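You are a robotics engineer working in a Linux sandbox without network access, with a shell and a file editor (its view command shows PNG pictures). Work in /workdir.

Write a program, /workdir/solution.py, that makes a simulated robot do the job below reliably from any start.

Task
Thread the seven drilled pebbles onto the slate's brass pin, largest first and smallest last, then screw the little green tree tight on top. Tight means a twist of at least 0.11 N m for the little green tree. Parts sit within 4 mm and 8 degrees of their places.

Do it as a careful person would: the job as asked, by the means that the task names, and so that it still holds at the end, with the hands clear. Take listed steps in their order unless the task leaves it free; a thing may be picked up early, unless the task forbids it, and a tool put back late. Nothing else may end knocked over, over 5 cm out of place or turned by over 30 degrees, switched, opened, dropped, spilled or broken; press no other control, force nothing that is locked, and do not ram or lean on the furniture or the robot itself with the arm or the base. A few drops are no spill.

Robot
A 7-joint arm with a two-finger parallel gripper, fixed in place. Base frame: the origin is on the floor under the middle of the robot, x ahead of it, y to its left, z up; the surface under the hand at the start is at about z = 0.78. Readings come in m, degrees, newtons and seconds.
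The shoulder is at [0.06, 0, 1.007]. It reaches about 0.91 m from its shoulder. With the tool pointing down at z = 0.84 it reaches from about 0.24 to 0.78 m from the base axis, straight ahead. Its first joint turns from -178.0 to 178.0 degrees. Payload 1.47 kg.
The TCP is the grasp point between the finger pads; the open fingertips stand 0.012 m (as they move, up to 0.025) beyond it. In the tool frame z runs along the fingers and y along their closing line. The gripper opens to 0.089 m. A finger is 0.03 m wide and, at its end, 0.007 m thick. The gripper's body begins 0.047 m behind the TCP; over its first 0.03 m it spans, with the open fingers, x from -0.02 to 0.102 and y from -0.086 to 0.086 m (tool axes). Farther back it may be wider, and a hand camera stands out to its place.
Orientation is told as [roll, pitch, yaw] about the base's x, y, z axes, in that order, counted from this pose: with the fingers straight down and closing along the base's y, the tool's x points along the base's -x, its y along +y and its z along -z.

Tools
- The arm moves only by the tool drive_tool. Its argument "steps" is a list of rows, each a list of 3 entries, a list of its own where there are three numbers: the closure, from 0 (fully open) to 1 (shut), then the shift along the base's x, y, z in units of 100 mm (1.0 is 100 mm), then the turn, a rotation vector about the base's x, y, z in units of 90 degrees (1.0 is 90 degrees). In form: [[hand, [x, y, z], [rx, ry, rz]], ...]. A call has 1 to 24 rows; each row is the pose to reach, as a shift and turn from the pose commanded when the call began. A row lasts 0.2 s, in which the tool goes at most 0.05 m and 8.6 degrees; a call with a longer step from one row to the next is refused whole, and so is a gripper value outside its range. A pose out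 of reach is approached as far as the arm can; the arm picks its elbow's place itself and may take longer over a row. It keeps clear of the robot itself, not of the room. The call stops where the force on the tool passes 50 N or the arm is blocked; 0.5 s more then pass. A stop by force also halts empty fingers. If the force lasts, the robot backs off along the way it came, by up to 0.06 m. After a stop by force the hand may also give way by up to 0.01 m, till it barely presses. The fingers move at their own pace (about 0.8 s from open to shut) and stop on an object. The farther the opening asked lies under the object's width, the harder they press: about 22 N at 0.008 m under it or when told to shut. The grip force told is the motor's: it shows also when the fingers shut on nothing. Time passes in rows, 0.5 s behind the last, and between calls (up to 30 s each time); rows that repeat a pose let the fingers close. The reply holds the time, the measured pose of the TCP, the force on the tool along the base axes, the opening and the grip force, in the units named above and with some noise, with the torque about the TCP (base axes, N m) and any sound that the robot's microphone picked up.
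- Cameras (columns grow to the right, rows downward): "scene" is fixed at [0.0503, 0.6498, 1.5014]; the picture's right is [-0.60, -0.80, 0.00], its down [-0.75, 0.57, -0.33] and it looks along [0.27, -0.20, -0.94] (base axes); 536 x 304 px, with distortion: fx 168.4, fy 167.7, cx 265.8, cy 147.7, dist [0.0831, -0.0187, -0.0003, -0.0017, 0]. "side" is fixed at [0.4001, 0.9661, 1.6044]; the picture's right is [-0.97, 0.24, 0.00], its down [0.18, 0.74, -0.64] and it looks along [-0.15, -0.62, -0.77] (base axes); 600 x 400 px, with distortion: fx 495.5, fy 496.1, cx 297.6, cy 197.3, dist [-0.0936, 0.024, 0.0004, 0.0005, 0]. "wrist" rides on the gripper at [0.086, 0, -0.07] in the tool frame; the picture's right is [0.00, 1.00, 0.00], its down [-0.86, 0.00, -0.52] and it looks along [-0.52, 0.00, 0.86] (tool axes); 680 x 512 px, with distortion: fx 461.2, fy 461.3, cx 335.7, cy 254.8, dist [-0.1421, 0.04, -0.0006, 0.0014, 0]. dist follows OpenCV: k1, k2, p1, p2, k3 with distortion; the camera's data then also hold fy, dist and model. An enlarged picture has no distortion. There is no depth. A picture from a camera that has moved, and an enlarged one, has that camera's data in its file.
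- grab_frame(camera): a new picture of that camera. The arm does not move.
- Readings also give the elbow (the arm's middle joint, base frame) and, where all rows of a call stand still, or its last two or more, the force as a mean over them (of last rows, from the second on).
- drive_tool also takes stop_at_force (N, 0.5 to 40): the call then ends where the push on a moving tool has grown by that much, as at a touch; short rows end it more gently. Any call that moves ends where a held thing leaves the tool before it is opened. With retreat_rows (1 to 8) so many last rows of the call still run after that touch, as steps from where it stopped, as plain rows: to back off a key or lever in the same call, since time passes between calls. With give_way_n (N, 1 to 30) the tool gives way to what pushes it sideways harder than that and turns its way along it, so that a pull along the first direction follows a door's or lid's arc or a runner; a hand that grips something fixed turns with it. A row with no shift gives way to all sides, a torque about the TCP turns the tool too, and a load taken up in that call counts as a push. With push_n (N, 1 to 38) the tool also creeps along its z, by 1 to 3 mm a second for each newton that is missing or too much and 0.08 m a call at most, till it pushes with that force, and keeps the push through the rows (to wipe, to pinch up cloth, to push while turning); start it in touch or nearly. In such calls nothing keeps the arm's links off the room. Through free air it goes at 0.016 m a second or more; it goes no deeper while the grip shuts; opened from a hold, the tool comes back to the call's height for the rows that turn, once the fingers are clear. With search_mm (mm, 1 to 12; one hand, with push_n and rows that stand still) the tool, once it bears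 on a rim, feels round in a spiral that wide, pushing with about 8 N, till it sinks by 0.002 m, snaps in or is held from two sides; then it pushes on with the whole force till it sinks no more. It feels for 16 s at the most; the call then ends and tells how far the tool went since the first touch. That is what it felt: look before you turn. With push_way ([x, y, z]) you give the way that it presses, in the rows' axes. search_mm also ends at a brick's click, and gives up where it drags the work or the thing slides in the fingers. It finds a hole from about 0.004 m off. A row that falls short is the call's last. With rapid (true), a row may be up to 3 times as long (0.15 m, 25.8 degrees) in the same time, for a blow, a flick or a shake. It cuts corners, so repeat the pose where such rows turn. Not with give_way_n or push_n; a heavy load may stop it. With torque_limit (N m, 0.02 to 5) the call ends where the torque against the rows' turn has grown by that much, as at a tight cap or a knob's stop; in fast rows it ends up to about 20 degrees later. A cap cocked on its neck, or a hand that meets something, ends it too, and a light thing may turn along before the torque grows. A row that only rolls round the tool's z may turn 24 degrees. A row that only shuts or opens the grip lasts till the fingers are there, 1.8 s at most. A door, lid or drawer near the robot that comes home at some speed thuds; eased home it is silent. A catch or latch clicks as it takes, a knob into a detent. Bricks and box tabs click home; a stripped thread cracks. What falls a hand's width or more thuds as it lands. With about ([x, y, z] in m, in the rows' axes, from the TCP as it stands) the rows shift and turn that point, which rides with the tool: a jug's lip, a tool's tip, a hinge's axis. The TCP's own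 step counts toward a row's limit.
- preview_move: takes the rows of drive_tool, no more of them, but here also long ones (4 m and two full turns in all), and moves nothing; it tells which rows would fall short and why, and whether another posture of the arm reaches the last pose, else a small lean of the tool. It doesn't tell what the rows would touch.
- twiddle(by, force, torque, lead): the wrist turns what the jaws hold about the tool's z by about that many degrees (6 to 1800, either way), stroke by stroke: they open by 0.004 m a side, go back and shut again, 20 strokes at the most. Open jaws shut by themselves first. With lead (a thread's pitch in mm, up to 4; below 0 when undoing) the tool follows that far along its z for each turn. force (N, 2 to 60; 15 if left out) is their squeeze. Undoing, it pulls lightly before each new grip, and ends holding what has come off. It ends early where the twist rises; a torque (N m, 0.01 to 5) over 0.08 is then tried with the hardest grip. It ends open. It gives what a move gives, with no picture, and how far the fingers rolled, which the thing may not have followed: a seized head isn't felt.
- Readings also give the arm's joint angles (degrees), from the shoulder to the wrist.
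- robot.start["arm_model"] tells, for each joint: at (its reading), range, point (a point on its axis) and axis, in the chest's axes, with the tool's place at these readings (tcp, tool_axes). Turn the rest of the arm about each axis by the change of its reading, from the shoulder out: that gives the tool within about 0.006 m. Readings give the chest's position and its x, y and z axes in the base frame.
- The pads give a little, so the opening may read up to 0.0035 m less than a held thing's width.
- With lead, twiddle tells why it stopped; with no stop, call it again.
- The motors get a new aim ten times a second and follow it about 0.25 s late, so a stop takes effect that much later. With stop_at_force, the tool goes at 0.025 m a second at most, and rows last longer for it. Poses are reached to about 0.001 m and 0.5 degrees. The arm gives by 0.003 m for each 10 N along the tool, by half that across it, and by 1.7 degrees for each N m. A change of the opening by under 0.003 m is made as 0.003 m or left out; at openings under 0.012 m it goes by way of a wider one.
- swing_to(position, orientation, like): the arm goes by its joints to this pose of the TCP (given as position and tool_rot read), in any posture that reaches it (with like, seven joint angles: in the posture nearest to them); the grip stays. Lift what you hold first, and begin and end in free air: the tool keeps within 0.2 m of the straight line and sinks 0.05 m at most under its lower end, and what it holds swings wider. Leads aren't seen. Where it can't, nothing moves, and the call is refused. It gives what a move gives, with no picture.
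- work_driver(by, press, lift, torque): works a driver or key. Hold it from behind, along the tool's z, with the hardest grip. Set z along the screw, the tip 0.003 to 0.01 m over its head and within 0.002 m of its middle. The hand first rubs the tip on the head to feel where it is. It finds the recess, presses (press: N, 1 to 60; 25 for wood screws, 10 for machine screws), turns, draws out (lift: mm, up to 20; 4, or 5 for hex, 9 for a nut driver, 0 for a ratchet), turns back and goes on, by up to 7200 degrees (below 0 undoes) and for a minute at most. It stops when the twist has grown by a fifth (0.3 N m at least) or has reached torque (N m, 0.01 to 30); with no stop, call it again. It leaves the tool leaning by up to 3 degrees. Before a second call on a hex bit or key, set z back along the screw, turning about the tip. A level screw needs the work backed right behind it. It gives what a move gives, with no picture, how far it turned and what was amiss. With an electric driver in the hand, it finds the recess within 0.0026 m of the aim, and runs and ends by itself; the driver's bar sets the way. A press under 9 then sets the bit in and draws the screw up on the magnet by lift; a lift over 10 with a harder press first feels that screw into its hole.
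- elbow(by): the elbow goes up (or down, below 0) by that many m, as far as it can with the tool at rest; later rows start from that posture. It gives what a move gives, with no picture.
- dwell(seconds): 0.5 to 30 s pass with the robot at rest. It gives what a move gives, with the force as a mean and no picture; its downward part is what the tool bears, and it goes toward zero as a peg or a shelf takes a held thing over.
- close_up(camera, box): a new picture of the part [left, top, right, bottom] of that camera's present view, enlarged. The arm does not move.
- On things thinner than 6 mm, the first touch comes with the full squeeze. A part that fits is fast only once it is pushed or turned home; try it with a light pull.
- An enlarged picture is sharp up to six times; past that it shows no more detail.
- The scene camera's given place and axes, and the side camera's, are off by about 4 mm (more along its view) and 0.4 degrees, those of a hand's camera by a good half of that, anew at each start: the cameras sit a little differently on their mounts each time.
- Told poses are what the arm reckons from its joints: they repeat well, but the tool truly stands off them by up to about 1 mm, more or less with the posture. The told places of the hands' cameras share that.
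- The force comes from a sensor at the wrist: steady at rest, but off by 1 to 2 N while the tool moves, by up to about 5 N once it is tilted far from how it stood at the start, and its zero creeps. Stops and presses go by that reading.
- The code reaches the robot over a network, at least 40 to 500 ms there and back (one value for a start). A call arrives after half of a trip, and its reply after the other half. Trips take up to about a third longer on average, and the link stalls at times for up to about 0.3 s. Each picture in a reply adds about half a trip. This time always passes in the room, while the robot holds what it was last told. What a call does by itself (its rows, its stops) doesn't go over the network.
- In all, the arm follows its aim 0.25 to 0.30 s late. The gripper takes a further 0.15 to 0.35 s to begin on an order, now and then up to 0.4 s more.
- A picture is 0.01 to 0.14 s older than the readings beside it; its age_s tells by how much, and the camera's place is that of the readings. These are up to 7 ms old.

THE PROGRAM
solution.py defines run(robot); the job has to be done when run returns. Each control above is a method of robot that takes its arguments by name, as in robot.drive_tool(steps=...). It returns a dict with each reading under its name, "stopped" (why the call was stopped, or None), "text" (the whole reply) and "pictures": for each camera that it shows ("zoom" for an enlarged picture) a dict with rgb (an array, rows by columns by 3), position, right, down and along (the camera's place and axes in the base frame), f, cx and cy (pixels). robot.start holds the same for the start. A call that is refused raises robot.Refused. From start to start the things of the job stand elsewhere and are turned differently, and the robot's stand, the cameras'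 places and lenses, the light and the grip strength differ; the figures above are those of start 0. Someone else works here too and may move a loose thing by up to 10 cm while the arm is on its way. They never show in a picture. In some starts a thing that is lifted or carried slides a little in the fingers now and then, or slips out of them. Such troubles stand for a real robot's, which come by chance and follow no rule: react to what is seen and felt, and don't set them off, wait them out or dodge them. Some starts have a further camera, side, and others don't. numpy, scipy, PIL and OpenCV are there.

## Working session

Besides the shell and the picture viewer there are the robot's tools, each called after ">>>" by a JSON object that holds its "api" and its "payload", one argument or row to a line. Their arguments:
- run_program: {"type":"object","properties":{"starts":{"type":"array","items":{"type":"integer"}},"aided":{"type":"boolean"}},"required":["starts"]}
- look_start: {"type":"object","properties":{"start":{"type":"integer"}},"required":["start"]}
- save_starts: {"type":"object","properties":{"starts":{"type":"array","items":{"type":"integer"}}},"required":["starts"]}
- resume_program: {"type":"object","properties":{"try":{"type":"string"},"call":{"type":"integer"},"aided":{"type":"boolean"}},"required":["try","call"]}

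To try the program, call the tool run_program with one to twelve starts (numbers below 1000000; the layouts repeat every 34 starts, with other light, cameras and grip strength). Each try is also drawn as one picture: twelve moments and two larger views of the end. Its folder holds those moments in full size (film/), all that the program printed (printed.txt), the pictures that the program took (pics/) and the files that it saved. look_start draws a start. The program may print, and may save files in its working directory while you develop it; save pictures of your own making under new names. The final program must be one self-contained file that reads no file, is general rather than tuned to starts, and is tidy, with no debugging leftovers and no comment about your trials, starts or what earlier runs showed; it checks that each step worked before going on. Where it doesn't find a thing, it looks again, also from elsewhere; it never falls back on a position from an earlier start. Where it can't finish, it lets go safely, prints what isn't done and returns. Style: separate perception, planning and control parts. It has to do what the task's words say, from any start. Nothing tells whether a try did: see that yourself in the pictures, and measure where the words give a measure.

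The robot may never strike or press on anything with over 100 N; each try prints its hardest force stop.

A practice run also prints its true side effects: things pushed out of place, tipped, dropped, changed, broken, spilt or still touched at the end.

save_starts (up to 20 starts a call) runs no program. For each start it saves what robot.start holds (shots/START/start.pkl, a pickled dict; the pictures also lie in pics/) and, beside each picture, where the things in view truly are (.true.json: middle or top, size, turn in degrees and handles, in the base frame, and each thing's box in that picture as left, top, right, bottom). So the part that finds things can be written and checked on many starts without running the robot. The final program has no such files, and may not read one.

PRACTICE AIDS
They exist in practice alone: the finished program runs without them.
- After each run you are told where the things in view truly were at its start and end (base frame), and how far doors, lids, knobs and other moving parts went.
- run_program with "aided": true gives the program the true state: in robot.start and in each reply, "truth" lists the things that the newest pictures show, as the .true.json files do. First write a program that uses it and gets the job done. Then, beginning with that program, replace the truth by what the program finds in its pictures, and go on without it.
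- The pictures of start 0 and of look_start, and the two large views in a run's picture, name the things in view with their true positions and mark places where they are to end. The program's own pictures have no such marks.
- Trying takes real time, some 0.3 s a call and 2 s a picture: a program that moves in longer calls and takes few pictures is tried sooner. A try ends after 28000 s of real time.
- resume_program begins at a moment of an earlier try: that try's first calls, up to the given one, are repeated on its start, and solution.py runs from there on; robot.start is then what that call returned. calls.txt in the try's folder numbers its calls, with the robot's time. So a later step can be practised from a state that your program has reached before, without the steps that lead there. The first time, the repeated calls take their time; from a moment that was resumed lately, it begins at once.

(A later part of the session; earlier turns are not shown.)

```bash
cd /workdir && cat src/f_job.py
```

```text
# ---------------------------------------------------------------- the job

LOOK_DOWN = 31.2        # at this lean the wrist camera looks straight down
SURE = 0.24             # things found with a lower score are looked for further
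STROKE = 96.0
ROUND_CROWN = 2 * CROWN_RADIUS + 0.012      # the jaws' opening between strokes
TIGHT = 0.25            # N m, with a margin over what is asked


class GiveUp(Exception):
    """The job can't be finished."""


class Job:
    def __init__(self, robot):
        self.robot = robot
        self.kinematics = Kinematics(robot.start)
        self.arm = Arm(robot)
        self.camera = Camera(robot, self.arm)
        self.scene = Scene(self.kinematics.shoulder)
        self.planner = Planner(self.kinematics, self.scene)
        self.tight = False

    def do(self):
        self.persist(self.survey)
        self.persist(self.calibrate)
        for kind in KINDS:
            self.persist(self.thread, kind)
        self.persist(self.fit_tree)

    def persist(self, step, *arguments):
        for _ in range(12):
            try:
                dbg('==', step.__name__, *[a.name for a in arguments])
                self.free_hand()
                if self.scene.pin_lost:
                    self.find_slate()
                return step(*arguments)
            except (Trouble, self.robot.Refused) as trouble:
                dbg('!! trouble:', trouble)
                reason = trouble
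        raise GiveUp(reason)

    # -------- getting about

    def rise(self, extra=0.0):
        """Straight up to travelling height."""
        goal = at_height(self.arm.tcp, self.planner.travel_height(self.arm.pose) + extra)
        if self.arm.tcp[2] < goal[2] - 0.003 and not self.arm.move(goal, step=0.03):
            posture = self.kinematics.solve(goal, self.arm.axes, self.arm.joints, margin=2.0)
            try:
                self.arm.swing(goal, self.arm.axes, self.arm.joints if posture is None else posture)
            except self.robot.Refused:
                raise Trouble("the hand can't rise") from None

    def travel(self, pose, posture):
        """Over all things to a pose in free air, by way of easy postures if need be."""
        self.rise()
        if not self.arm.held and self.arm.closure > 0:
            self.arm.jaws(FULL_OPENING)
        exact = self.kinematics.solve(pose.tcp, pose.axes, posture)
        posture = posture if exact is None else exact
        for hubs in ([], [self.arm.tcp], [pose.tcp], [self.arm.tcp, pose.tcp]):
            if all(self.swing_through(self.planner.hub(point)) for point in hubs) and self.swing_through(posture, pose):
                return
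        raise Trouble("the arm found no way")

    def swing_through(self, posture, pose=None):
        way = self.planner.route(self.arm.joints, posture, hand_spheres(self.arm.opening),
                                 self.scene.top() + 0.018, 0.04 if self.arm.held else 0.12)
        try:
            for joints in way or []:
                last = pose is not None and joints is way[-1]
                self.arm.swing(*((pose.tcp, pose.axes) if last else self.kinematics.forward(joints)[:2]), joints)
        except self.robot.Refused as refusal:
            dbg('!! refused', refusal)
            return False
        dbg('!! no route') if way is None else None
        return way is not None

    def aim_camera(self, place, aside=0.0, lean=LOOK_DOWN):
        """Brings the camera to a place, the hand turned aside from the arm; False if that can't be done."""
        pose = pose_with(self.camera.mount, place, self.kinematics.radial(place) + aside, lean)
        for posture in self.kinematics.postures(pose.tcp, pose.az, pose.lean)[:1]:
            try:
                self.travel(pose, posture)
                return True
            except Trouble:
                pass
        return False

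    def look_down_on(self, point, height):
        """Brings the camera over a point, or as near to that as the arm reaches."""
        inward = -heading(self.kinematics.radial(point))
        if not any(self.aim_camera(at_height(point, height) + shift * inward) for shift in (0, 0.06, -0.06, 0.12)):
            raise Trouble("the camera can't get there")

    # -------- looking

    def overviews(self, focus):
        """Views from above, in a fan round the robot; each next pair lies nearest to the azimuth focus()."""
        columns = [focus() + 30 * k for k in range(-5, 7)]
        for _ in range(7):
            column = min(columns, key=lambda az: abs(wrap(az - focus())))
            columns.remove(column)
            out = level_distance(self.arm.tcp, self.kinematics.shoulder) > 0.56
            for radius in (0.72, 0.48) if out else (0.48, 0.72):
                if self.aim_camera(at_height(self.kinematics.shoulder, 1.2) + radius * heading(column)):
                    yield self.camera.whole()

    def note_things(self, view, centre, half):
        """Keeps what a view shows of things that are lost, seen surely, or were seen less well before."""
        for name, thing in self.scene.find(view, centre, half).items():
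            known = self.scene.loose.get(name)
            moved = known and thing.score > SURE and level_distance(thing.place, known.place) > 0.015
            if known is None or moved or thing.score > known.score:
                self.scene.keep(name, thing)
                dbg_thing(name, thing)

    def survey(self):
        """Finds the slate, the pebbles and the tree, and maps the clutter round them."""
        scene, start, slate = self.scene, self.kinematics.radial(self.arm.tcp), (0.0, None)

        def focus():
            sure = [thing.place for thing in scene.loose.values() if thing.score > SURE]
            return self.kinematics.radial(np.mean(sure, axis=0)) if sure else start

        for count, view in enumerate(self.overviews(focus), 1):
            scene.ground.add(view)
            self.note_things(view, view.position, 0.38)
            slate = max([slate] + find_slates(view, view.position, 0.38), key=lambda found: found[0])
            least = SURE if count < 8 else 0
            found = all(name in scene.loose and scene.loose[name].score > least for name in scene.wanted())
            if found and slate[0] > (1.1 if count < 8 else 0.8) and count % 2 == 0 and count >= 4:
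                break
        if slate[1] is None:
            raise GiveUp("the slate is nowhere to be seen")
        scene.pin = slate[1]
        dbg('   slate', slate)
        scene.bench_places = [thing.place for thing in scene.loose.values() if thing.score > SURE]
        scene.ground.mark_clutter(scene.cairn_columns() + scene.loose_columns())

    def calibrate(self):
        """Measures how the camera sits on the hand, and the pin's place, from looks at the pin's tip."""
        scene, sightings = self.scene, []
        for aside, lean, height, offset in ((0, LOOK_DOWN, 0.25, 0.06), (45, 20, 0.16, 0), (45, 49, 0.17, 0.04),
                                            (45, 49, 0.17, -0.04), (-45, 49, 0.17, 0), (-45, 20, 0.19, -0.05)):
            place = scene.pin + height * UP + offset * heading(self.kinematics.radial(scene.pin) + aside + 90)
            if self.aim_camera(place, aside, lean):
                self.arm.feel()
                view = self.sight_pin(0.012 if sightings else 0.02)
                sightings.append((view, scene.pin))
        if len(sightings) < 4:
            raise Trouble("the pin can't be seen from enough sides")
        *self.camera.correction, scene.pin = fit_mount(sightings)
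        dbg('   pin', scene.pin)

    def sight_pin(self, half=0.006):
        """Updates the pin's place from a close look, which it returns."""
        view = self.camera.close_up(self.scene.pin, half + 0.006)
        tip = find_pin(view, self.scene.pin, half)
        self.scene.pin_lost = tip is None
        if tip is None:
            raise Trouble("the pin isn't where it was")
        dbg('   pin moved', (tip - self.scene.pin) * 1000)
        self.scene.pin = tip
        return view

    def views_round(self, point):
        """Views from above: first over point, then in a fan."""
        if self.aim_camera(at_height(point, 1.2)):
            yield self.camera.whole()
        yield from self.overviews(lambda: self.kinematics.radial(point))

    def find_slate(self):
        """Looks for the slate again, first where it stood."""
        height = self.scene.pin[2]
        for view in self.views_round(self.scene.pin):
            for _, place in sorted(find_slates(view, view.position, 0.3), key=lambda found: -found[0]):
                self.scene.pin = at_height(place, height)
                try:
                    self.look_down_on(place, height + 0.24)
                    return self.sight_pin(0.028)
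                except Trouble:
                    pass
        raise GiveUp("the slate is nowhere to be seen")

    def search(self, name):
        """Looks for a lost thing, first where it was last."""
        for view in self.views_round(self.scene.last_seen.get(name, self.scene.pin)):
            self.note_things(view, view.position, 0.38)
            if name in self.scene.loose:
                return
        raise GiveUp(f"the {name} one is nowhere to be seen")

    def look_again(self, name, radius):
        """Updates the places of a thing and its neighbours from a close look."""
        known = self.scene.loose.pop(name)
        self.note_things(self.camera.close_up(known.place, radius), known.place, radius)
        if name not in self.scene.loose:
            raise Trouble("it isn't where it was")

    # -------- taking and putting down

    def plan_grasp(self, name):
        grasp = self.planner.grasp(name, self.arm.joints)
        if grasp is None:
            self.scene.loose.pop(name)
            raise Trouble("there is no way to take it")
        dbg('   grasp', grasp.pose.tcp, 'aside %.0f lean %.0f width %.4f' % (wrap(grasp.pose.az - self.kinematics.radial(grasp.pose.tcp)), grasp.pose.lean, grasp.width), np.round(grasp.joints))
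        return grasp

    def take(self, name):
        """Grips a loose thing so that it can go onto the pin, and gives it as it lay."""
        if name not in self.scene.loose:
            self.search(name)
        self.look_down_on(self.scene.loose[name].place, 1.1)
        self.look_again(name, 0.13)
        grasp = self.plan_grasp(name)
        try:
            self.grip(name, grasp)
        except Trouble:
            self.planner.failed.append(grasp)
            raise
        thing = self.scene.loose.pop(name)
        if not self.arm.held.fits_pin:
            raise Trouble("it has to be taken anew at a handier place")
        return thing

    def grip(self, name, planned):
        """Goes down to a thing, looks at it once more from close by, and shuts the jaws on it."""
        arm = self.arm
        self.travel(planned.pose.at(self.planner.travel_height(planned.pose)), planned.joints)
        arm.jaws(planned.opening)
        arm.go(planned.pose.tcp + 0.06 * UP, step=0.006, stop_at_force=6)
        self.look_again(name, 0.075)
        grasp = self.plan_grasp(name)
        if not grasp.resembles(planned):
            raise Trouble("it lies otherwise than thought")
        arm.go(grasp.pose.at(grasp.pose.tcp[2] + 0.05), step=0.01)
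        arm.go(grasp.pose, step=0.005, stop_at_force=6)
        arm.jaws(grasp.width - 0.009)
        if abs(arm.opening - grasp.width) > 0.005:
            raise Trouble("the jaws didn't close on it")
        arm.held = grasp
        arm.set_jaws(0.0)

    def free_hand(self):
        """Puts what the hand holds back, or on a handier place, and loosens the jaws."""
        arm, grasp = self.arm, self.arm.held
        if grasp:
            self.rise()
            pose, posture = (grasp.pose, grasp.joints) if grasp.fits_pin else self.planner.set_down(grasp, arm.joints)
            if pose is None:
                pose, posture = grasp.pose, grasp.joints
            self.travel(pose.at(self.planner.travel_height(pose)), posture)
            arm.move(pose.tcp - 0.001 * UP, step=0.005, stop_at_force=5)
            self.scene.last_seen[self.scene.wanted()[0]] = pose.tcp
        if arm.reading["grip_force"] > 3:
            self.let_go()

    def let_go(self):
        self.arm.held = None
        self.arm.jaws(self.arm.opening + JAW_ROOM)

    # -------- onto the pin

    def carry_to_pin(self, bottom, lean, landing, past):
        """Carries the held thing beside the pin and measures the pin there.

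        bottom is the thing's underside and past a point next to it, both in the tool frame.
        """
        self.rise()
        pose, posture = self.planner.over_pin(bottom, lean, landing, self.arm.held.opening, self.arm.joints)
        if pose is None:
            raise Trouble("the pin is out of reach")
        self.travel(self.planner.sighting(pose.at(self.planner.travel_height(pose)), self.camera.mount, past), posture)
        self.arm.feel()
        self.sight_pin()

    def slide_down(self, bottom, landing):
        """Lowers the held thing, easing off where it rubs sideways; gives the height at which it stops."""
        arm, stalls = self.arm, 0
        free_force = arm.feel()
        for _ in range(40):
            before = arm.point(bottom)[2]
            depth = self.scene.pin[2] - before
            drop = min(0.008 if depth < 0.022 else 0.035, before - landing + 0.006)
            force = 3.5 + (2.5 * stalls if depth > 0.009 else 0)
            stopped = not arm.move(arm.tcp - drop * UP, step=0.002 if depth < 0.022 else 0.005, rest=2,
                                   stop_at_force=force)
            height, push = arm.point(bottom)[2], arm.force - free_force
            dbg('   slide depth %.1f to land %.1f' % (1000 * (self.scene.pin[2] - height), 1000 * (height - landing)), push)
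            stalls = stalls + 1 if stopped and before - height < 0.001 else 0
            if stalls == (3 if depth > 0.009 else 1) or height < landing + (0.002 if stopped else -0.004):
                break
            sideways = np.hypot(*push[:2])
            if sideways > 0.9:
                arm.go(arm.tcp + 0.0005 * at_height(push, 0) / sideways)
        return height

    def thread(self, kind):
        """Puts a pebble onto the stack; one that got lost may have fallen down the pin already."""
        scene = self.scene
        if kind.name not in scene.loose and kind.name in scene.last_seen:
            self.look_down_on(scene.pin, scene.pin[2] + 0.16)
            self.sight_pin(0.012)
        if kind.name in scene.loose or not self.tops_stack(kind):
            self.lower_onto_pin(self.take(kind.name))
            self.let_go()
            self.rise()
            self.arm.jaws(FULL_OPENING)
            dbg('   after', self.tops_stack(kind))
        scene.stacked.append(kind)

    def tops_stack(self, kind):
        """Whether the camera, over the pin, sees this pebble as the uppermost."""
        level = self.scene.level()
        view = self.camera.close_up(at_height(self.scene.pin, level), 0.055)
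        pebble = match_outline(view, at_height(self.scene.pin, level + kind.height), level)
        dbg('   on the stack', kind.name, pebble and (pebble.kind.name, round(pebble.score, 2)))
        return pebble is not None and pebble.kind is kind

    def lower_onto_pin(self, pebble):
        arm, kind, landing = self.arm, pebble.kind, self.scene.level()
        hole = arm.offset(pebble.hole) * [1, 0, 1]
        bore, ahead = -(kind.height - 0.001) * arm.axes.T @ UP, arm.axes.T @ heading(arm.pose.az)
        front = (kind.extent(arm.pose.az - pebble.yaw) / 2 + 0.012) * ahead
        for _ in range(3):
            self.carry_to_pin(hole + bore, THREAD_LEAN, landing, hole + bore / 2 + front)
            hole = self.line_up(hole, bore)
            if abs(self.slide_down(hole + bore, landing) - landing - 0.002) < 0.010:
                return
            dbg('!! not down')
        raise Trouble("the pebble doesn't go down the pin")

    def line_up(self, hole, bore):
        """Holds the pebble's hole just over the pin, and gives where in the hand a look down it shows it."""
        arm, pin = self.arm, self.scene.pin
        for look in range(5):
            view = self.camera.close_up(arm.point(hole), 0.024)
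            seen = find_hole(view, arm.point(hole))
            if seen is None:
                break
            hole, before = view.in_hand(seen), hole
            dbg('   hole shift %.1f off pin' % (1000 * np.linalg.norm(hole - before)), (arm.point(hole) - pin)[:2] * 1000)
            if look > 0 and np.linalg.norm(hole - before) < 0.0008:
                return hole
            arm.bring(hole + bore, at_height(pin, arm.point(hole + bore)[2]))
            arm.bring(hole + bore, pin + 0.013 * UP, step=0.005)
        raise Trouble("the held pebble's hole isn't to be seen")

    # -------- the tree

    def fit_tree(self):
        if not self.scene.tree_on_pin:
            self.seat_tree()
        self.screw_tree()

    def seat_tree(self):
        """Turns the tree upright and stands its nut on the pin's end."""
        arm, scene = self.arm, self.scene
        tree = self.take(TREE)
        base = arm.offset(tree.along(-NUT_LENGTH / 2)) * [1, 0, 1]
        lean = arm.pose.lean + 90 - TREE_SLOPE
        back = -tool_axes(0, lean).T @ heading(0)
        self.carry_to_pin(base, lean, scene.pin[2] - NUT_ENTRY, base + (NUT_RADIUS + 0.007) * back)
        way = heading(arm.pose.az)
        for along in (0, 0, 0.0015, -0.0015, 0.003, -0.003):
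            view = self.camera.close_up(arm.point(base), 0.025)
            seen = find_held_nut(view, arm.point(base), arm.pose.az)
            if seen is None:
                raise Trouble("the held nut isn't to be seen")
            base = view.in_hand(seen) * [1, 0, 1]
            arm.bring(base, at_height(scene.pin, arm.point(base)[2]) + along * way)
            height = self.slide_down(base, scene.pin[2] - NUT_ENTRY - 0.003)
            if self.feels_caught(way):
                break
            base = base + (scene.pin[2] - height) * arm.axes.T @ UP     # it stood on the pin's tip
            arm.go(arm.tcp + 0.012 * UP)
        else:
            raise Trouble("the nut didn't go onto the pin")
        arm.held = None
        arm.jaws(2 * CROWN_RADIUS + JAW_ROOM)
        scene.tree_on_pin = True
        arm.go(arm.tcp - 0.06 * way, step=0.02)

    def feels_caught(self, way):
        """Whether the held nut, lifted a little, meets the pin to both sides; if so it is left in the middle."""
        arm = self.arm
        arm.go(arm.tcp + 0.002 * UP)
        start, free_force, ends = arm.tcp, arm.feel(), []
        for side in (1, -1):
            stopped = not arm.move(start + side * 0.003 * way, step=0.0005, rest=2, stop_at_force=2)
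            push = -side * (arm.force - free_force) @ way
            dbg('   probe', side, stopped, round(push, 1), (arm.measured()[0] - start) @ way * 1000)
            if not stopped and push < 1.2:
                return False
            ends.append(arm.tcp)
        arm.go(np.mean(ends, axis=0))
        arm.move(arm.tcp - 0.002 * UP, step=0.0005, stop_at_force=2)
        return True

    def screw_tree(self):
        """Turns the tree by its crown, stroke by stroke, till it is tight."""
        arm, scene = self.arm, self.scene
        pose, posture = self.planner.strokes(scene.pin[2] - NUT_ENTRY + NUT_LENGTH / 2 + CROWN_AT - 0.002, STROKE)
        if pose is None:
            raise GiveUp("the tree's crown is out of reach")
        self.travel(pose.at(self.planner.travel_height(pose)), posture)
        if not shows_crown(self.camera.close_up(pose.tcp, 0.05), pose.tcp):
            scene.tree_on_pin = False
            scene.last_seen[TREE] = scene.pin
            raise Trouble("the tree doesn't stand on the pin")
        arm.set_jaws(ROUND_CROWN + 0.01)
        arm.go(pose, step=0.005, stop_at_force=4)
        seated = False
        for _ in range(26):
            if seated:
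                self.tight, seated = self.tighten(pose)
            else:
                self.grip_crown()
                seated = not arm.move(Pose(pose.tcp - 0.0004 * UP, pose.az - STROKE, pose.lean), torque_limit=0.09)
            arm.jaws(ROUND_CROWN)
            if self.tight:
                return
            arm.go(pose)
        raise GiveUp("the tree doesn't come tight")

    def grip_crown(self):
        self.arm.jaws(0.0)
        if abs(self.arm.opening - 2 * CROWN_RADIUS) > 0.006:
            raise Trouble("the jaws didn't close on the crown")

    def tighten(self, pose):
        """One stroke in small steps, bearing down so that the slate stays; gives (tight, seated)."""
        arm = self.arm
        free_twist = arm.twist(5)
        self.grip_crown()
        pressed = pose.tcp - 0.003 * UP
        arm.go(pressed)
        for turn in np.linspace(0, STROKE, 11)[1:]:
            arm.go(Pose(pressed, pose.az - turn, pose.lean), turn=4)
            twist = arm.twist(3) - free_twist
            dbg('   twist %.3f turn %.0f' % (twist, turn), arm.force)
            if twist > TIGHT:
                return True, True
        return False, twist > 0.03

    def withdraw(self):
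        """Puts down what the hand holds, and leaves the hand open over all things."""
        for step in (self.free_hand, self.let_go, lambda: self.rise(0.05)):
            try:
                step()
            except (Trouble, self.robot.Refused) as trouble:
                print(f"While withdrawing: {trouble}.")


def run(robot):
    job = Job(robot)
    try:
        job.do()
        print("Done: the pebbles are on the pin and the tree is tight.")
    except GiveUp as reason:
        missing = ", ".join(job.scene.wanted()) or "nothing"
        print(f"Not done, as {reason}. Not on the pin: {missing}. The tree is not screwed tight.")
    job.withdraw()
    dbg_end(job)
```

```bash
cd /workdir && cat dev/quiet.py dev/lib.py dev/sum.sh dev/t_hole2.py dev/show.py dev/scores.py dev/t_plan.py dev/truth.py; ls runs | tail -30; ls shots | wc -l
```

```text
import builtins, pickle
_log = open('log.txt', 'w'); _views = []; _truth = {}
np.set_printoptions(precision=4, suppress=True, linewidth=200)
def dbg(*a): builtins.print(*a, file=_log, flush=True)
def dbg_move(tag, o, extra=''):
    dbg(tag, o['t'], o['position'], o['tool_rot'], 'F', o['wrist_force'], 'M', o['moment'], 'op', o['opening'], 'q', [round(q) for q in o['joint angles']], extra if len(extra) else '', (o['stopped'] or '')[:70], 'OUT' if 'out of reach' in o['text'] else '', ' '.join('SOUND ' + w for w in ('thud', 'crack', 'click', 'clatter') if w in o['text']))
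def dbg_view(view, o, drift):
    import sys
    f = sys._getframe(3)
    for t in o.get('truth') or []: _truth[t['name']] = t
    _views.append(dict(tag=f.f_code.co_name, line=f.f_lineno, position=view.position, axes=view.axes, hidden=view.hidden, hand=view.hand, told=view.picture['position'], tcp=o['position'], rot=o['tool_rot'], opening=o['opening'], truth=o.get('truth'), t=o['t']))
    dbg('view', len(_views) - 1, f.f_code.co_name, o['t'], 'drift', np.round(drift, 1))
    pickle.dump(_views, open('views.pkl', 'wb'))
def dbg_thing(name, thing):
    t = _truth.get('little green tree' if name == 'tree' else name + ' drilled pebble')
    err = '' if t is None else 'err %s yaw %.0f tilt %s z %s' % (np.round((thing.place - t['centre'])[:2] * 1000, 1), wrap(thing.yaw - t['yaw'], 180), t['tilt'], t['centre'][2])
    dbg('   seen', name, thing.place, 'yaw %.0f score %.2f' % (thing.yaw, thing.score), err)
def dbg_end(job): dbg('END', job.scene.wanted(), job.tight, job.arm.reading['t'])
import sys,glob; sys.path.insert(0,'/workdir/dev')
from data import *
VERBOSE=False
def dbg(*a):
    if VERBOSE: print(*a)
dbg_move=dbg_view=dbg_thing=dbg_end=lambda *a:None
for f in ['/workdir/src/head.py']+sorted(glob.glob('/workdir/src/[a-z]_*.py')): exec(compile(open(f).read(),f,'exec'))
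np.set_printoptions(precision=3,suppress=True,linewidth=200)
def tile(ims,cols,out='/workdir/dev/a.jpg'):
    h=max(i.shape[0] for i in ims); w=max(i.shape[1] for i in ims); rows=-(-len(ims)//cols)
    M=np.zeros((rows*h,cols*w,3),np.uint8)
    for n,i in enumerate(ims):
        i=np.nan_to_num(i).clip(0,255).astype(np.uint8)
        if i.ndim==2: i=np.dstack([i]*3)
        M[n//cols*h:n//cols*h+i.shape[0],n%cols*w:n%cols*w+i.shape[1]]=i
    cv2.imwrite(out,M[...,::-1],[1,92])
def views(d):
    "the recorded views of a run, as (record, View)"
    R=pickle.load(open(d+'/views.pkl','rb')); F=sorted(f for f in glob.glob(d+'/pics/*.png') if '/000_' not in f); out=[]; i=0
    for r in R:
        while i<len(F) and np.abs(np.array(json.load(open(F[i][:-4]+'.json'))['position'])-r['told']).max()>2e-4: i+=1
        if i==len(F): break
        r['file']=F[i]; i+=1; out.append(r)
    return out
def view_of(r):
    v=View(loadpic(r['file'])); v.position,v.axes,v.hidden=r['position'],r['axes'],r['hidden']; v.hand=r.get('hand'); return v
def label(im,t):
    im=np.ascontiguousarray(np.nan_to_num(im).clip(0,255).astype(np.uint8)); cv2.putText(im,t,(3,14),0,0.45,(255,255,0),1); return im
#!/bin/bash
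# sum.sh NNN : the troubles of a batch
for d in /workdir/runs/$1_start*; do echo "--- $(basename $d) $(grep END $d/log.txt | cut -c1-80)"; awk '/^==/{step=$2" "$3} /^!!|SOUND/{print "   " step ": " (/SOUND/ ? "t " $2 " " substr($0,index($0,"SOUND")) : $0)} /hole shift/{if($3>1.5) print "   " step ": hole shift " $3} /after False/{print "   " step ": not seen on stack"}' $d/log.txt | cut -c1-150; done
exec(open('/workdir/dev/lib.py').read())
K={k.name:k for k in KINDS}
def cases(batch):
    for d in sorted(glob.glob('/workdir/runs/%s_start*'%batch)):
        R=views(d); kind=None; first=True
        for l in open(d+'/log.txt'):
            w=l.split()
            if w[:2]==['==','thread']: kind=K[w[2]]
            if w[0]=='view':
                if w[2]=='line_up' and int(w[1])<len(R): yield d[-2:].strip('t'),int(w[1]),kind,first,R[int(w[1])]; first=False
                else: first=True
def nominal(kind):
    p=Pebble(kind,np.array([0.4,0,BENCH_Z+kind.height-0.001]),0,1); g=pebble_grasp(p,0,49.)
    return g.pose.axes.T@(p.hole-(kind.height-0.001)*UP-g.pose.tcp)
if __name__=='__main__':
  out=[]
  for s,i,kind,first,r in cases('022'):
    v=view_of(r); near=v.hand[0]+v.hand[1]@nominal(kind)+0.002*UP
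    step=0.0001; pts=square_grid(near,0.012,step); c=v.colours(pts); best=[]
    for rad in np.arange(0.0033,0.0043,0.0001):
        sc=rim_strength(c,rad/step,np.arange(0,360,10.)); cell=np.unravel_index(sc.argmax(),sc.shape); best.append((sc[cell],rad,cell))
    b=max(best); p=v.in_hand(pts[b[2]])
    d=0 if first else np.linalg.norm(p-prev)*1000
    prev=p
    print(s,i,kind.name,'first' if first else '     ','score %.2f rad %.2f shift %.2f'%(b[0],b[1]*1000,d),np.round((pts[b[2]]-near)[:2]*1000,1))
exec(open('/workdir/dev/lib.py').read())
# show.py scale cols run:ids ...
sc,cols=float(sys.argv[1]),int(sys.argv[2]); ims=[]
for a in sys.argv[3:]:
    d,ids=a.split(':'); R=views('/workdir/runs/'+d.replace('_','_start'))
    for i in ids.split(','):
        r=R[int(i)]; im=cv2.imread(r['file'])[...,::-1]
        ims.append(label(cv2.resize(im,None,fx=sc,fy=sc,interpolation=cv2.INTER_AREA),'%s %s %s'%(d,i,r['tag'])))
tile(ims,cols)
import glob,re,sys,numpy as np,collections
D=collections.defaultdict(list)
for f in sum([glob.glob('/workdir/runs/%s_*/log.txt'%b) for b in sys.argv[1:]],[]):
    for l in open(f):
        if l.startswith('view'): tag=l.split()[2]; vid=l.split()[1]
        m=re.match(r'   seen (\w+) .* score ([\d.]+) err \[ *(\S+) +(\S+) *\]',l)
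        if m: D[(m.group(1),'close' if tag=='look_again' else 'far',np.hypot(float(m.group(3)),float(m.group(4)))<12)].append((float(m.group(2)),f.split('/')[3][4:].replace('start','')+':'+vid))
for k in sorted(D):
    v=sorted(D[k]); print(k,len(v),('low '+str(v[:4])+' med %.2f'%v[len(v)//2][0]) if k[2] else 'high '+str(v[-5:]))
exec(open('/workdir/dev/lib.py').read())
import time
def scene_of(i):
    s=start(i); T=truth(i); K=Kinematics(s); S=Scene(K.shoulder); S.pin=at_height(T['slate cairn base']['c'],PIN_TOP)
    for k in KINDS:
        t=T[k.name+' drilled pebble']; S.keep(k.name,Pebble(k,at_height(t['c'],BENCH_Z+k.height-0.001),t['yaw'],1))
    t=T['little green tree']; y=t['yaw']+180; S.keep(TREE,Tree(at_height(t['c']-0.027*heading(y),BENCH_Z+NUT_RADIUS+0.001),y,1))
    S.bench_places=[t.place for t in S.loose.values()]
    return s,K,S
if __name__=='__main__':
  for i in range(34):
    s,K,S=scene_of(i); P=Planner(K,S); q=np.array(s['joint angles']); out=[]; t0=time.time()
    for name,kind in [(k.name,k) for k in KINDS]+[(TREE,None)]:
        g=P.grasp(name,q); th=S.loose.pop(name)
        if g is None: out.append(name+':NONE'); continue
        txt='%s:%d/%d%s'%(name[:3],wrap(g.pose.az-K.radial(g.pose.tcp)),g.pose.lean,'L' if kind and g.width>kind.width+0.005 else '')
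        if not g.fits_pin:
            p,qq=P.set_down(g,g.joints); txt+='FETCH' if p else 'NOSPOT'
        p,q=P.over_pin(np.array([-0.015,0,0.02]),49 if kind else g.pose.lean+80,S.level(),g.opening,g.joints)
        w=P.route(g.joints,q,hand_spheres(0.04),S.top()+0.018,0.04)
        txt+='>%d(%s)'%(wrap(p.az-K.radial(S.pin)),w and len(w)); out.append(txt)
        if kind: S.stacked.append(kind)
    S.tree_on_pin=True; p,q=P.strokes(0.987,96)
    print(i,*out,'screw',p and p.lean,'%.1fs'%(time.time()-t0))
import pickle,json,glob,numpy as np
def truth(i):
    T={}
    for f in glob.glob(f'/workdir/shots/{i}/pics/*.true.json'):
        d=json.load(open(f)); d=d if isinstance(d,list) else d.get('things',d)
        for t in d: t['c']=np.array(t.get('centre',t.get('middle'))); T[t['name']]=t
    return T
def start(i): return pickle.load(open(f'/workdir/shots/{i}/start.pkl','rb'))
018_start19
018_start2
018_start22
018_start24
018_start29
018_start31
018_start33
018_start5
018_start6
018_start8
019_start0
019_start11
020_start0
020_start11
021_start0
021_start11
022_start1
022_start13
022_start17
022_start2
022_start21
022_start24
022_start25
022_start26
022_start3
022_start32
022_start7
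022_start9
023_start32
024_start32
34
```

```bash
cd /workdir && dev/sum.sh 022; ls runs/022_start21 runs/022_start21/film | head -40; cat runs/022_start21/printed.txt
```

```text
--- 022_start1 END [] True 917.7
   thread grey: hole shift 1.6
   thread grey: !! trouble: the held pebble's hole isn't to be seen
   thread blue: !! refused it found no way there; nothing moved
   thread blue: !! refused it found no way there; nothing moved
   thread blue: !! refused it found no way there; nothing moved
   thread blue: !! refused it found no way there; nothing moved
   thread blue: !! trouble: the arm found no way
   thread blue: !! refused it found no way there; nothing moved
   thread blue: !! refused it found no way there; nothing moved
   thread blue: !! refused it found no way there; nothing moved
   thread blue: !! refused it found no way there; nothing moved
   thread blue: !! trouble: the arm found no way
   thread blue: !! trouble: it lies otherwise than thought
   thread blue: !! trouble: it has to be taken anew at a handier place
--- 022_start13 END [] True 781.2
   survey : !! refused it found no way there; nothing moved
   survey : !! refused it found no way there; nothing moved
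   survey : !! refused it found no way there; nothing moved
   survey : !! refused it found no way there; nothing moved
   thread green: hole shift 1.8
   thread green: hole shift 1.7
   thread green: !! trouble: the held pebble's hole isn't to be seen
--- 022_start17 END [] True 818.6
   thread grey: !! trouble: it slipped out of the fingers
   thread green: !! trouble: it lies otherwise than thought
   thread green: hole shift 20.1
   thread green: !! not down
   thread green: hole shift 14.0
   thread green: hole shift 18.4
   thread green: hole shift 21.7
   thread green: hole shift 9.5
   thread green: hole shift 1.6
   thread green: !! trouble: the held pebble's hole isn't to be seen
   thread green: hole shift 2.0
   fit_tree : !! trouble: it isn't where it was
--- 022_start2 END [] True 757.6
--- 022_start21 END ['blue', 'tree'] False 741.1
   thread grey: hole shift 1.6
   thread white: !! trouble: it lies otherwise than thought
   thread white: !! trouble: it has to be taken anew at a handier place
   thread black: hole shift 2.0
   thread yellow: !! trouble: the held pebble's hole isn't to be seen
   thread blue: !! trouble: it isn't where it was
   thread blue: t 557.6 SOUND thud
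   thread blue: !! trouble: it slipped out of the fingers
   thread blue: !! trouble: it isn't where it was
   thread blue: !! trouble: it isn't where it was
   thread blue: !! trouble: it lies otherwise than thought
   thread blue: !! trouble: the hand was stopped on its way
   thread blue: hole shift 8.9
   thread blue: hole shift 2.1
   thread blue: !! not down
   thread blue: hole shift 7.1
   thread blue: hole shift 7.3
   thread blue: hole shift 7.5
   thread blue: hole shift 7.4
   thread blue: !! not down
   thread blue: hole shift 7.1
   thread blue: hole shift 7.3
   thread blue: !! not down
   thread blue: !! trouble: the pebble doesn't go down the pin
   thread blue: t 729.4 SOUND click
   thread blue: !! trouble: the camera can't get there
   thread blue: !! trouble: the camera can't get there
   thread blue: !! trouble: the camera can't get there
   thread blue: !! trouble: the camera can't get there
   thread blue: !! trouble: the camera can't get there
--- 022_start24 END [] True 779.4
   thread green: hole shift 1.6
   thread green: hole shift 1.7
   thread green: !! trouble: the held pebble's hole isn't to be seen
   thread green: hole shift 1.7
   thread black: !! trouble: it slipped out of the fingers
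--- 022_start25 END [] True 915.6
   thread grey: !! trouble: the held pebble's hole isn't to be seen
   thread green: !! trouble: it lies otherwise than thought
   thread green: !! trouble: it has to be taken anew at a handier place
   fit_tree : !! trouble: it has to be taken anew at a handier place
--- 022_start26 END [] True 866.1
   thread yellow: hole shift 1.7
   thread yellow: hole shift 1.8
   thread yellow: !! trouble: the held pebble's hole isn't to be seen
   thread yellow: hole shift 1.6
   thread yellow: !! trouble: the held pebble's hole isn't to be seen
   thread yellow: !! trouble: the held pebble's hole isn't to be seen
   thread yellow: hole shift 1.7
   thread yellow: hole shift 1.8
--- 022_start3 END [] False 1402.3
   calibrate : !! trouble: the pin isn't where it was
   calibrate : !! no route
   thread grey: !! trouble: the held pebble's hole isn't to be seen
   thread grey: !! trouble: the held pebble's hole isn't to be seen
   thread grey: hole shift 1.6
   thread grey: !! trouble: the held pebble's hole isn't to be seen
   thread grey: !! trouble: the held pebble's hole isn't to be seen
   thread grey: !! trouble: the held pebble's hole isn't to be seen
   thread grey: !! trouble: the held pebble's hole isn't to be seen
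   thread grey: hole shift 1.7
   thread grey: !! trouble: the held pebble's hole isn't to be seen
   thread grey: !! trouble: the held pebble's hole isn't to be seen
   thread grey: hole shift 1.6
   thread grey: !! trouble: the held pebble's hole isn't to be seen
   thread grey: hole shift 2.0
   thread grey: !! trouble: the held pebble's hole isn't to be seen
   thread black: !! trouble: the held pebble's hole isn't to be seen
   thread yellow: !! no route
--- 022_start32 END ['grey', 'red', 'white', 'green', 'black', 'yellow', 'blue', 'tree'] False 5
   calibrate : !! trouble: the pin isn't where it was
   thread grey: !! refused it found no way there; nothing moved
   thread grey: !! refused it found no way there; nothing moved
   thread grey: !! refused it found no way there; nothing moved
   thread grey: !! refused it found no way there; nothing moved
   thread grey: !! trouble: the arm found no way
   thread grey: !! refused it found no way there; nothing moved
   thread grey: !! refused it found no way there; nothing moved
   thread grey: !! refused it found no way there; nothing moved
   thread grey: !! refused it found no way there; nothing moved
   thread grey: !! trouble: the arm found no way
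   thread grey: !! refused it found no way there; nothing moved
   thread grey: !! refused it found no way there; nothing moved
   thread grey: !! refused it found no way there; nothing moved
   thread grey: !! refused it found no way there; nothing moved
   thread grey: !! trouble: the arm found no way
   thread grey: !! refused it found no way there; nothing moved
   thread grey: !! refused it found no way there; nothing moved
   thread grey: !! refused it found no way there; nothing moved
   thread grey: !! refused it found no way there; nothing moved
   thread grey: !! trouble: the arm found no way
   thread grey: !! refused it found no way there; nothing moved
   thread grey: !! refused it found no way there; nothing moved
   thread grey: !! refused it found no way there; nothing moved
   thread grey: !! refused it found no way there; nothing moved
   thread grey: !! trouble: the arm found no way
   thread grey: !! refused it found no way there; nothing moved
   thread grey: !! refused it found no way there; nothing moved
   thread grey: !! refused it found no way there; nothing moved
   thread grey: !! refused it found no way there; nothing moved
   thread grey: !! trouble: the arm found no way
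   thread grey: !! trouble: it slipped out of the fingers
   thread grey: !! refused it found no way there; nothing moved
   thread grey: !! refused it found no way there; nothing moved
   thread grey: !! refused it found no way there; nothing moved
   thread grey: !! refused it found no way there; nothing moved
   thread grey: !! trouble: the arm found no way
   thread grey: !! refused it found no way there; nothing moved
   thread grey: !! refused it found no way there; nothing moved
   thread grey: !! refused it found no way there; nothing moved
   thread grey: !! refused it found no way there; nothing moved
   thread grey: !! trouble: the arm found no way
   thread grey: !! refused it found no way there; nothing moved
   thread grey: !! refused it found no way there; nothing moved
   thread grey: !! refused it found no way there; nothing moved
   thread grey: !! refused it found no way there; nothing moved
   thread grey: !! trouble: the arm found no way
   thread grey: !! refused it found no way there; nothing moved
   thread grey: !! refused it found no way there; nothing moved
   thread grey: !! refused it found no way there; nothing moved
   thread grey: !! refused it found no way there; nothing moved
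   thread grey: !! trouble: the arm found no way
   thread grey: !! refused it found no way there; nothing moved
   thread grey: !! refused it found no way there; nothing moved
   thread grey: !! refused it found no way there; nothing moved
   thread grey: !! refused it found no way there; nothing moved
   thread grey: !! trouble: the arm found no way
--- 022_start7 END [] True 819.9
   thread black: !! trouble: it isn't where it was
   thread black: !! trouble: it has to be taken anew at a handier place
   thread black: !! trouble: it slipped out of the fingers
   thread black: !! trouble: it has to be taken anew at a handier place
   thread black: t 371.7 SOUND thud
   thread black: !! trouble: it slipped out of the fingers
--- 022_start9 END [] True 815.5
   calibrate : !! trouble: the pin isn't where it was
   thread green: !! trouble: the held pebble's hole isn't to be seen
runs/022_start21:
calls.txt
film
film.png
log.txt
pics
printed.txt
solution.py
views.pkl

runs/022_start21/film:
00_0s.png
01_24s.png
02_64s.png
03_88s.png
04_131s.png
05_167s.png
06_243s.png
07_306s.png
08_421s.png
09_521s.png
10_677s.png
11_741s.png
Not done, as the camera can't get there. Not on the pin: blue, tree. The tree is not screwed tight.
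```

```bash
cd /workdir && python3 dev/show.py 0.7 2 022_21:77,78,81,82
```

```text
(no output)
```

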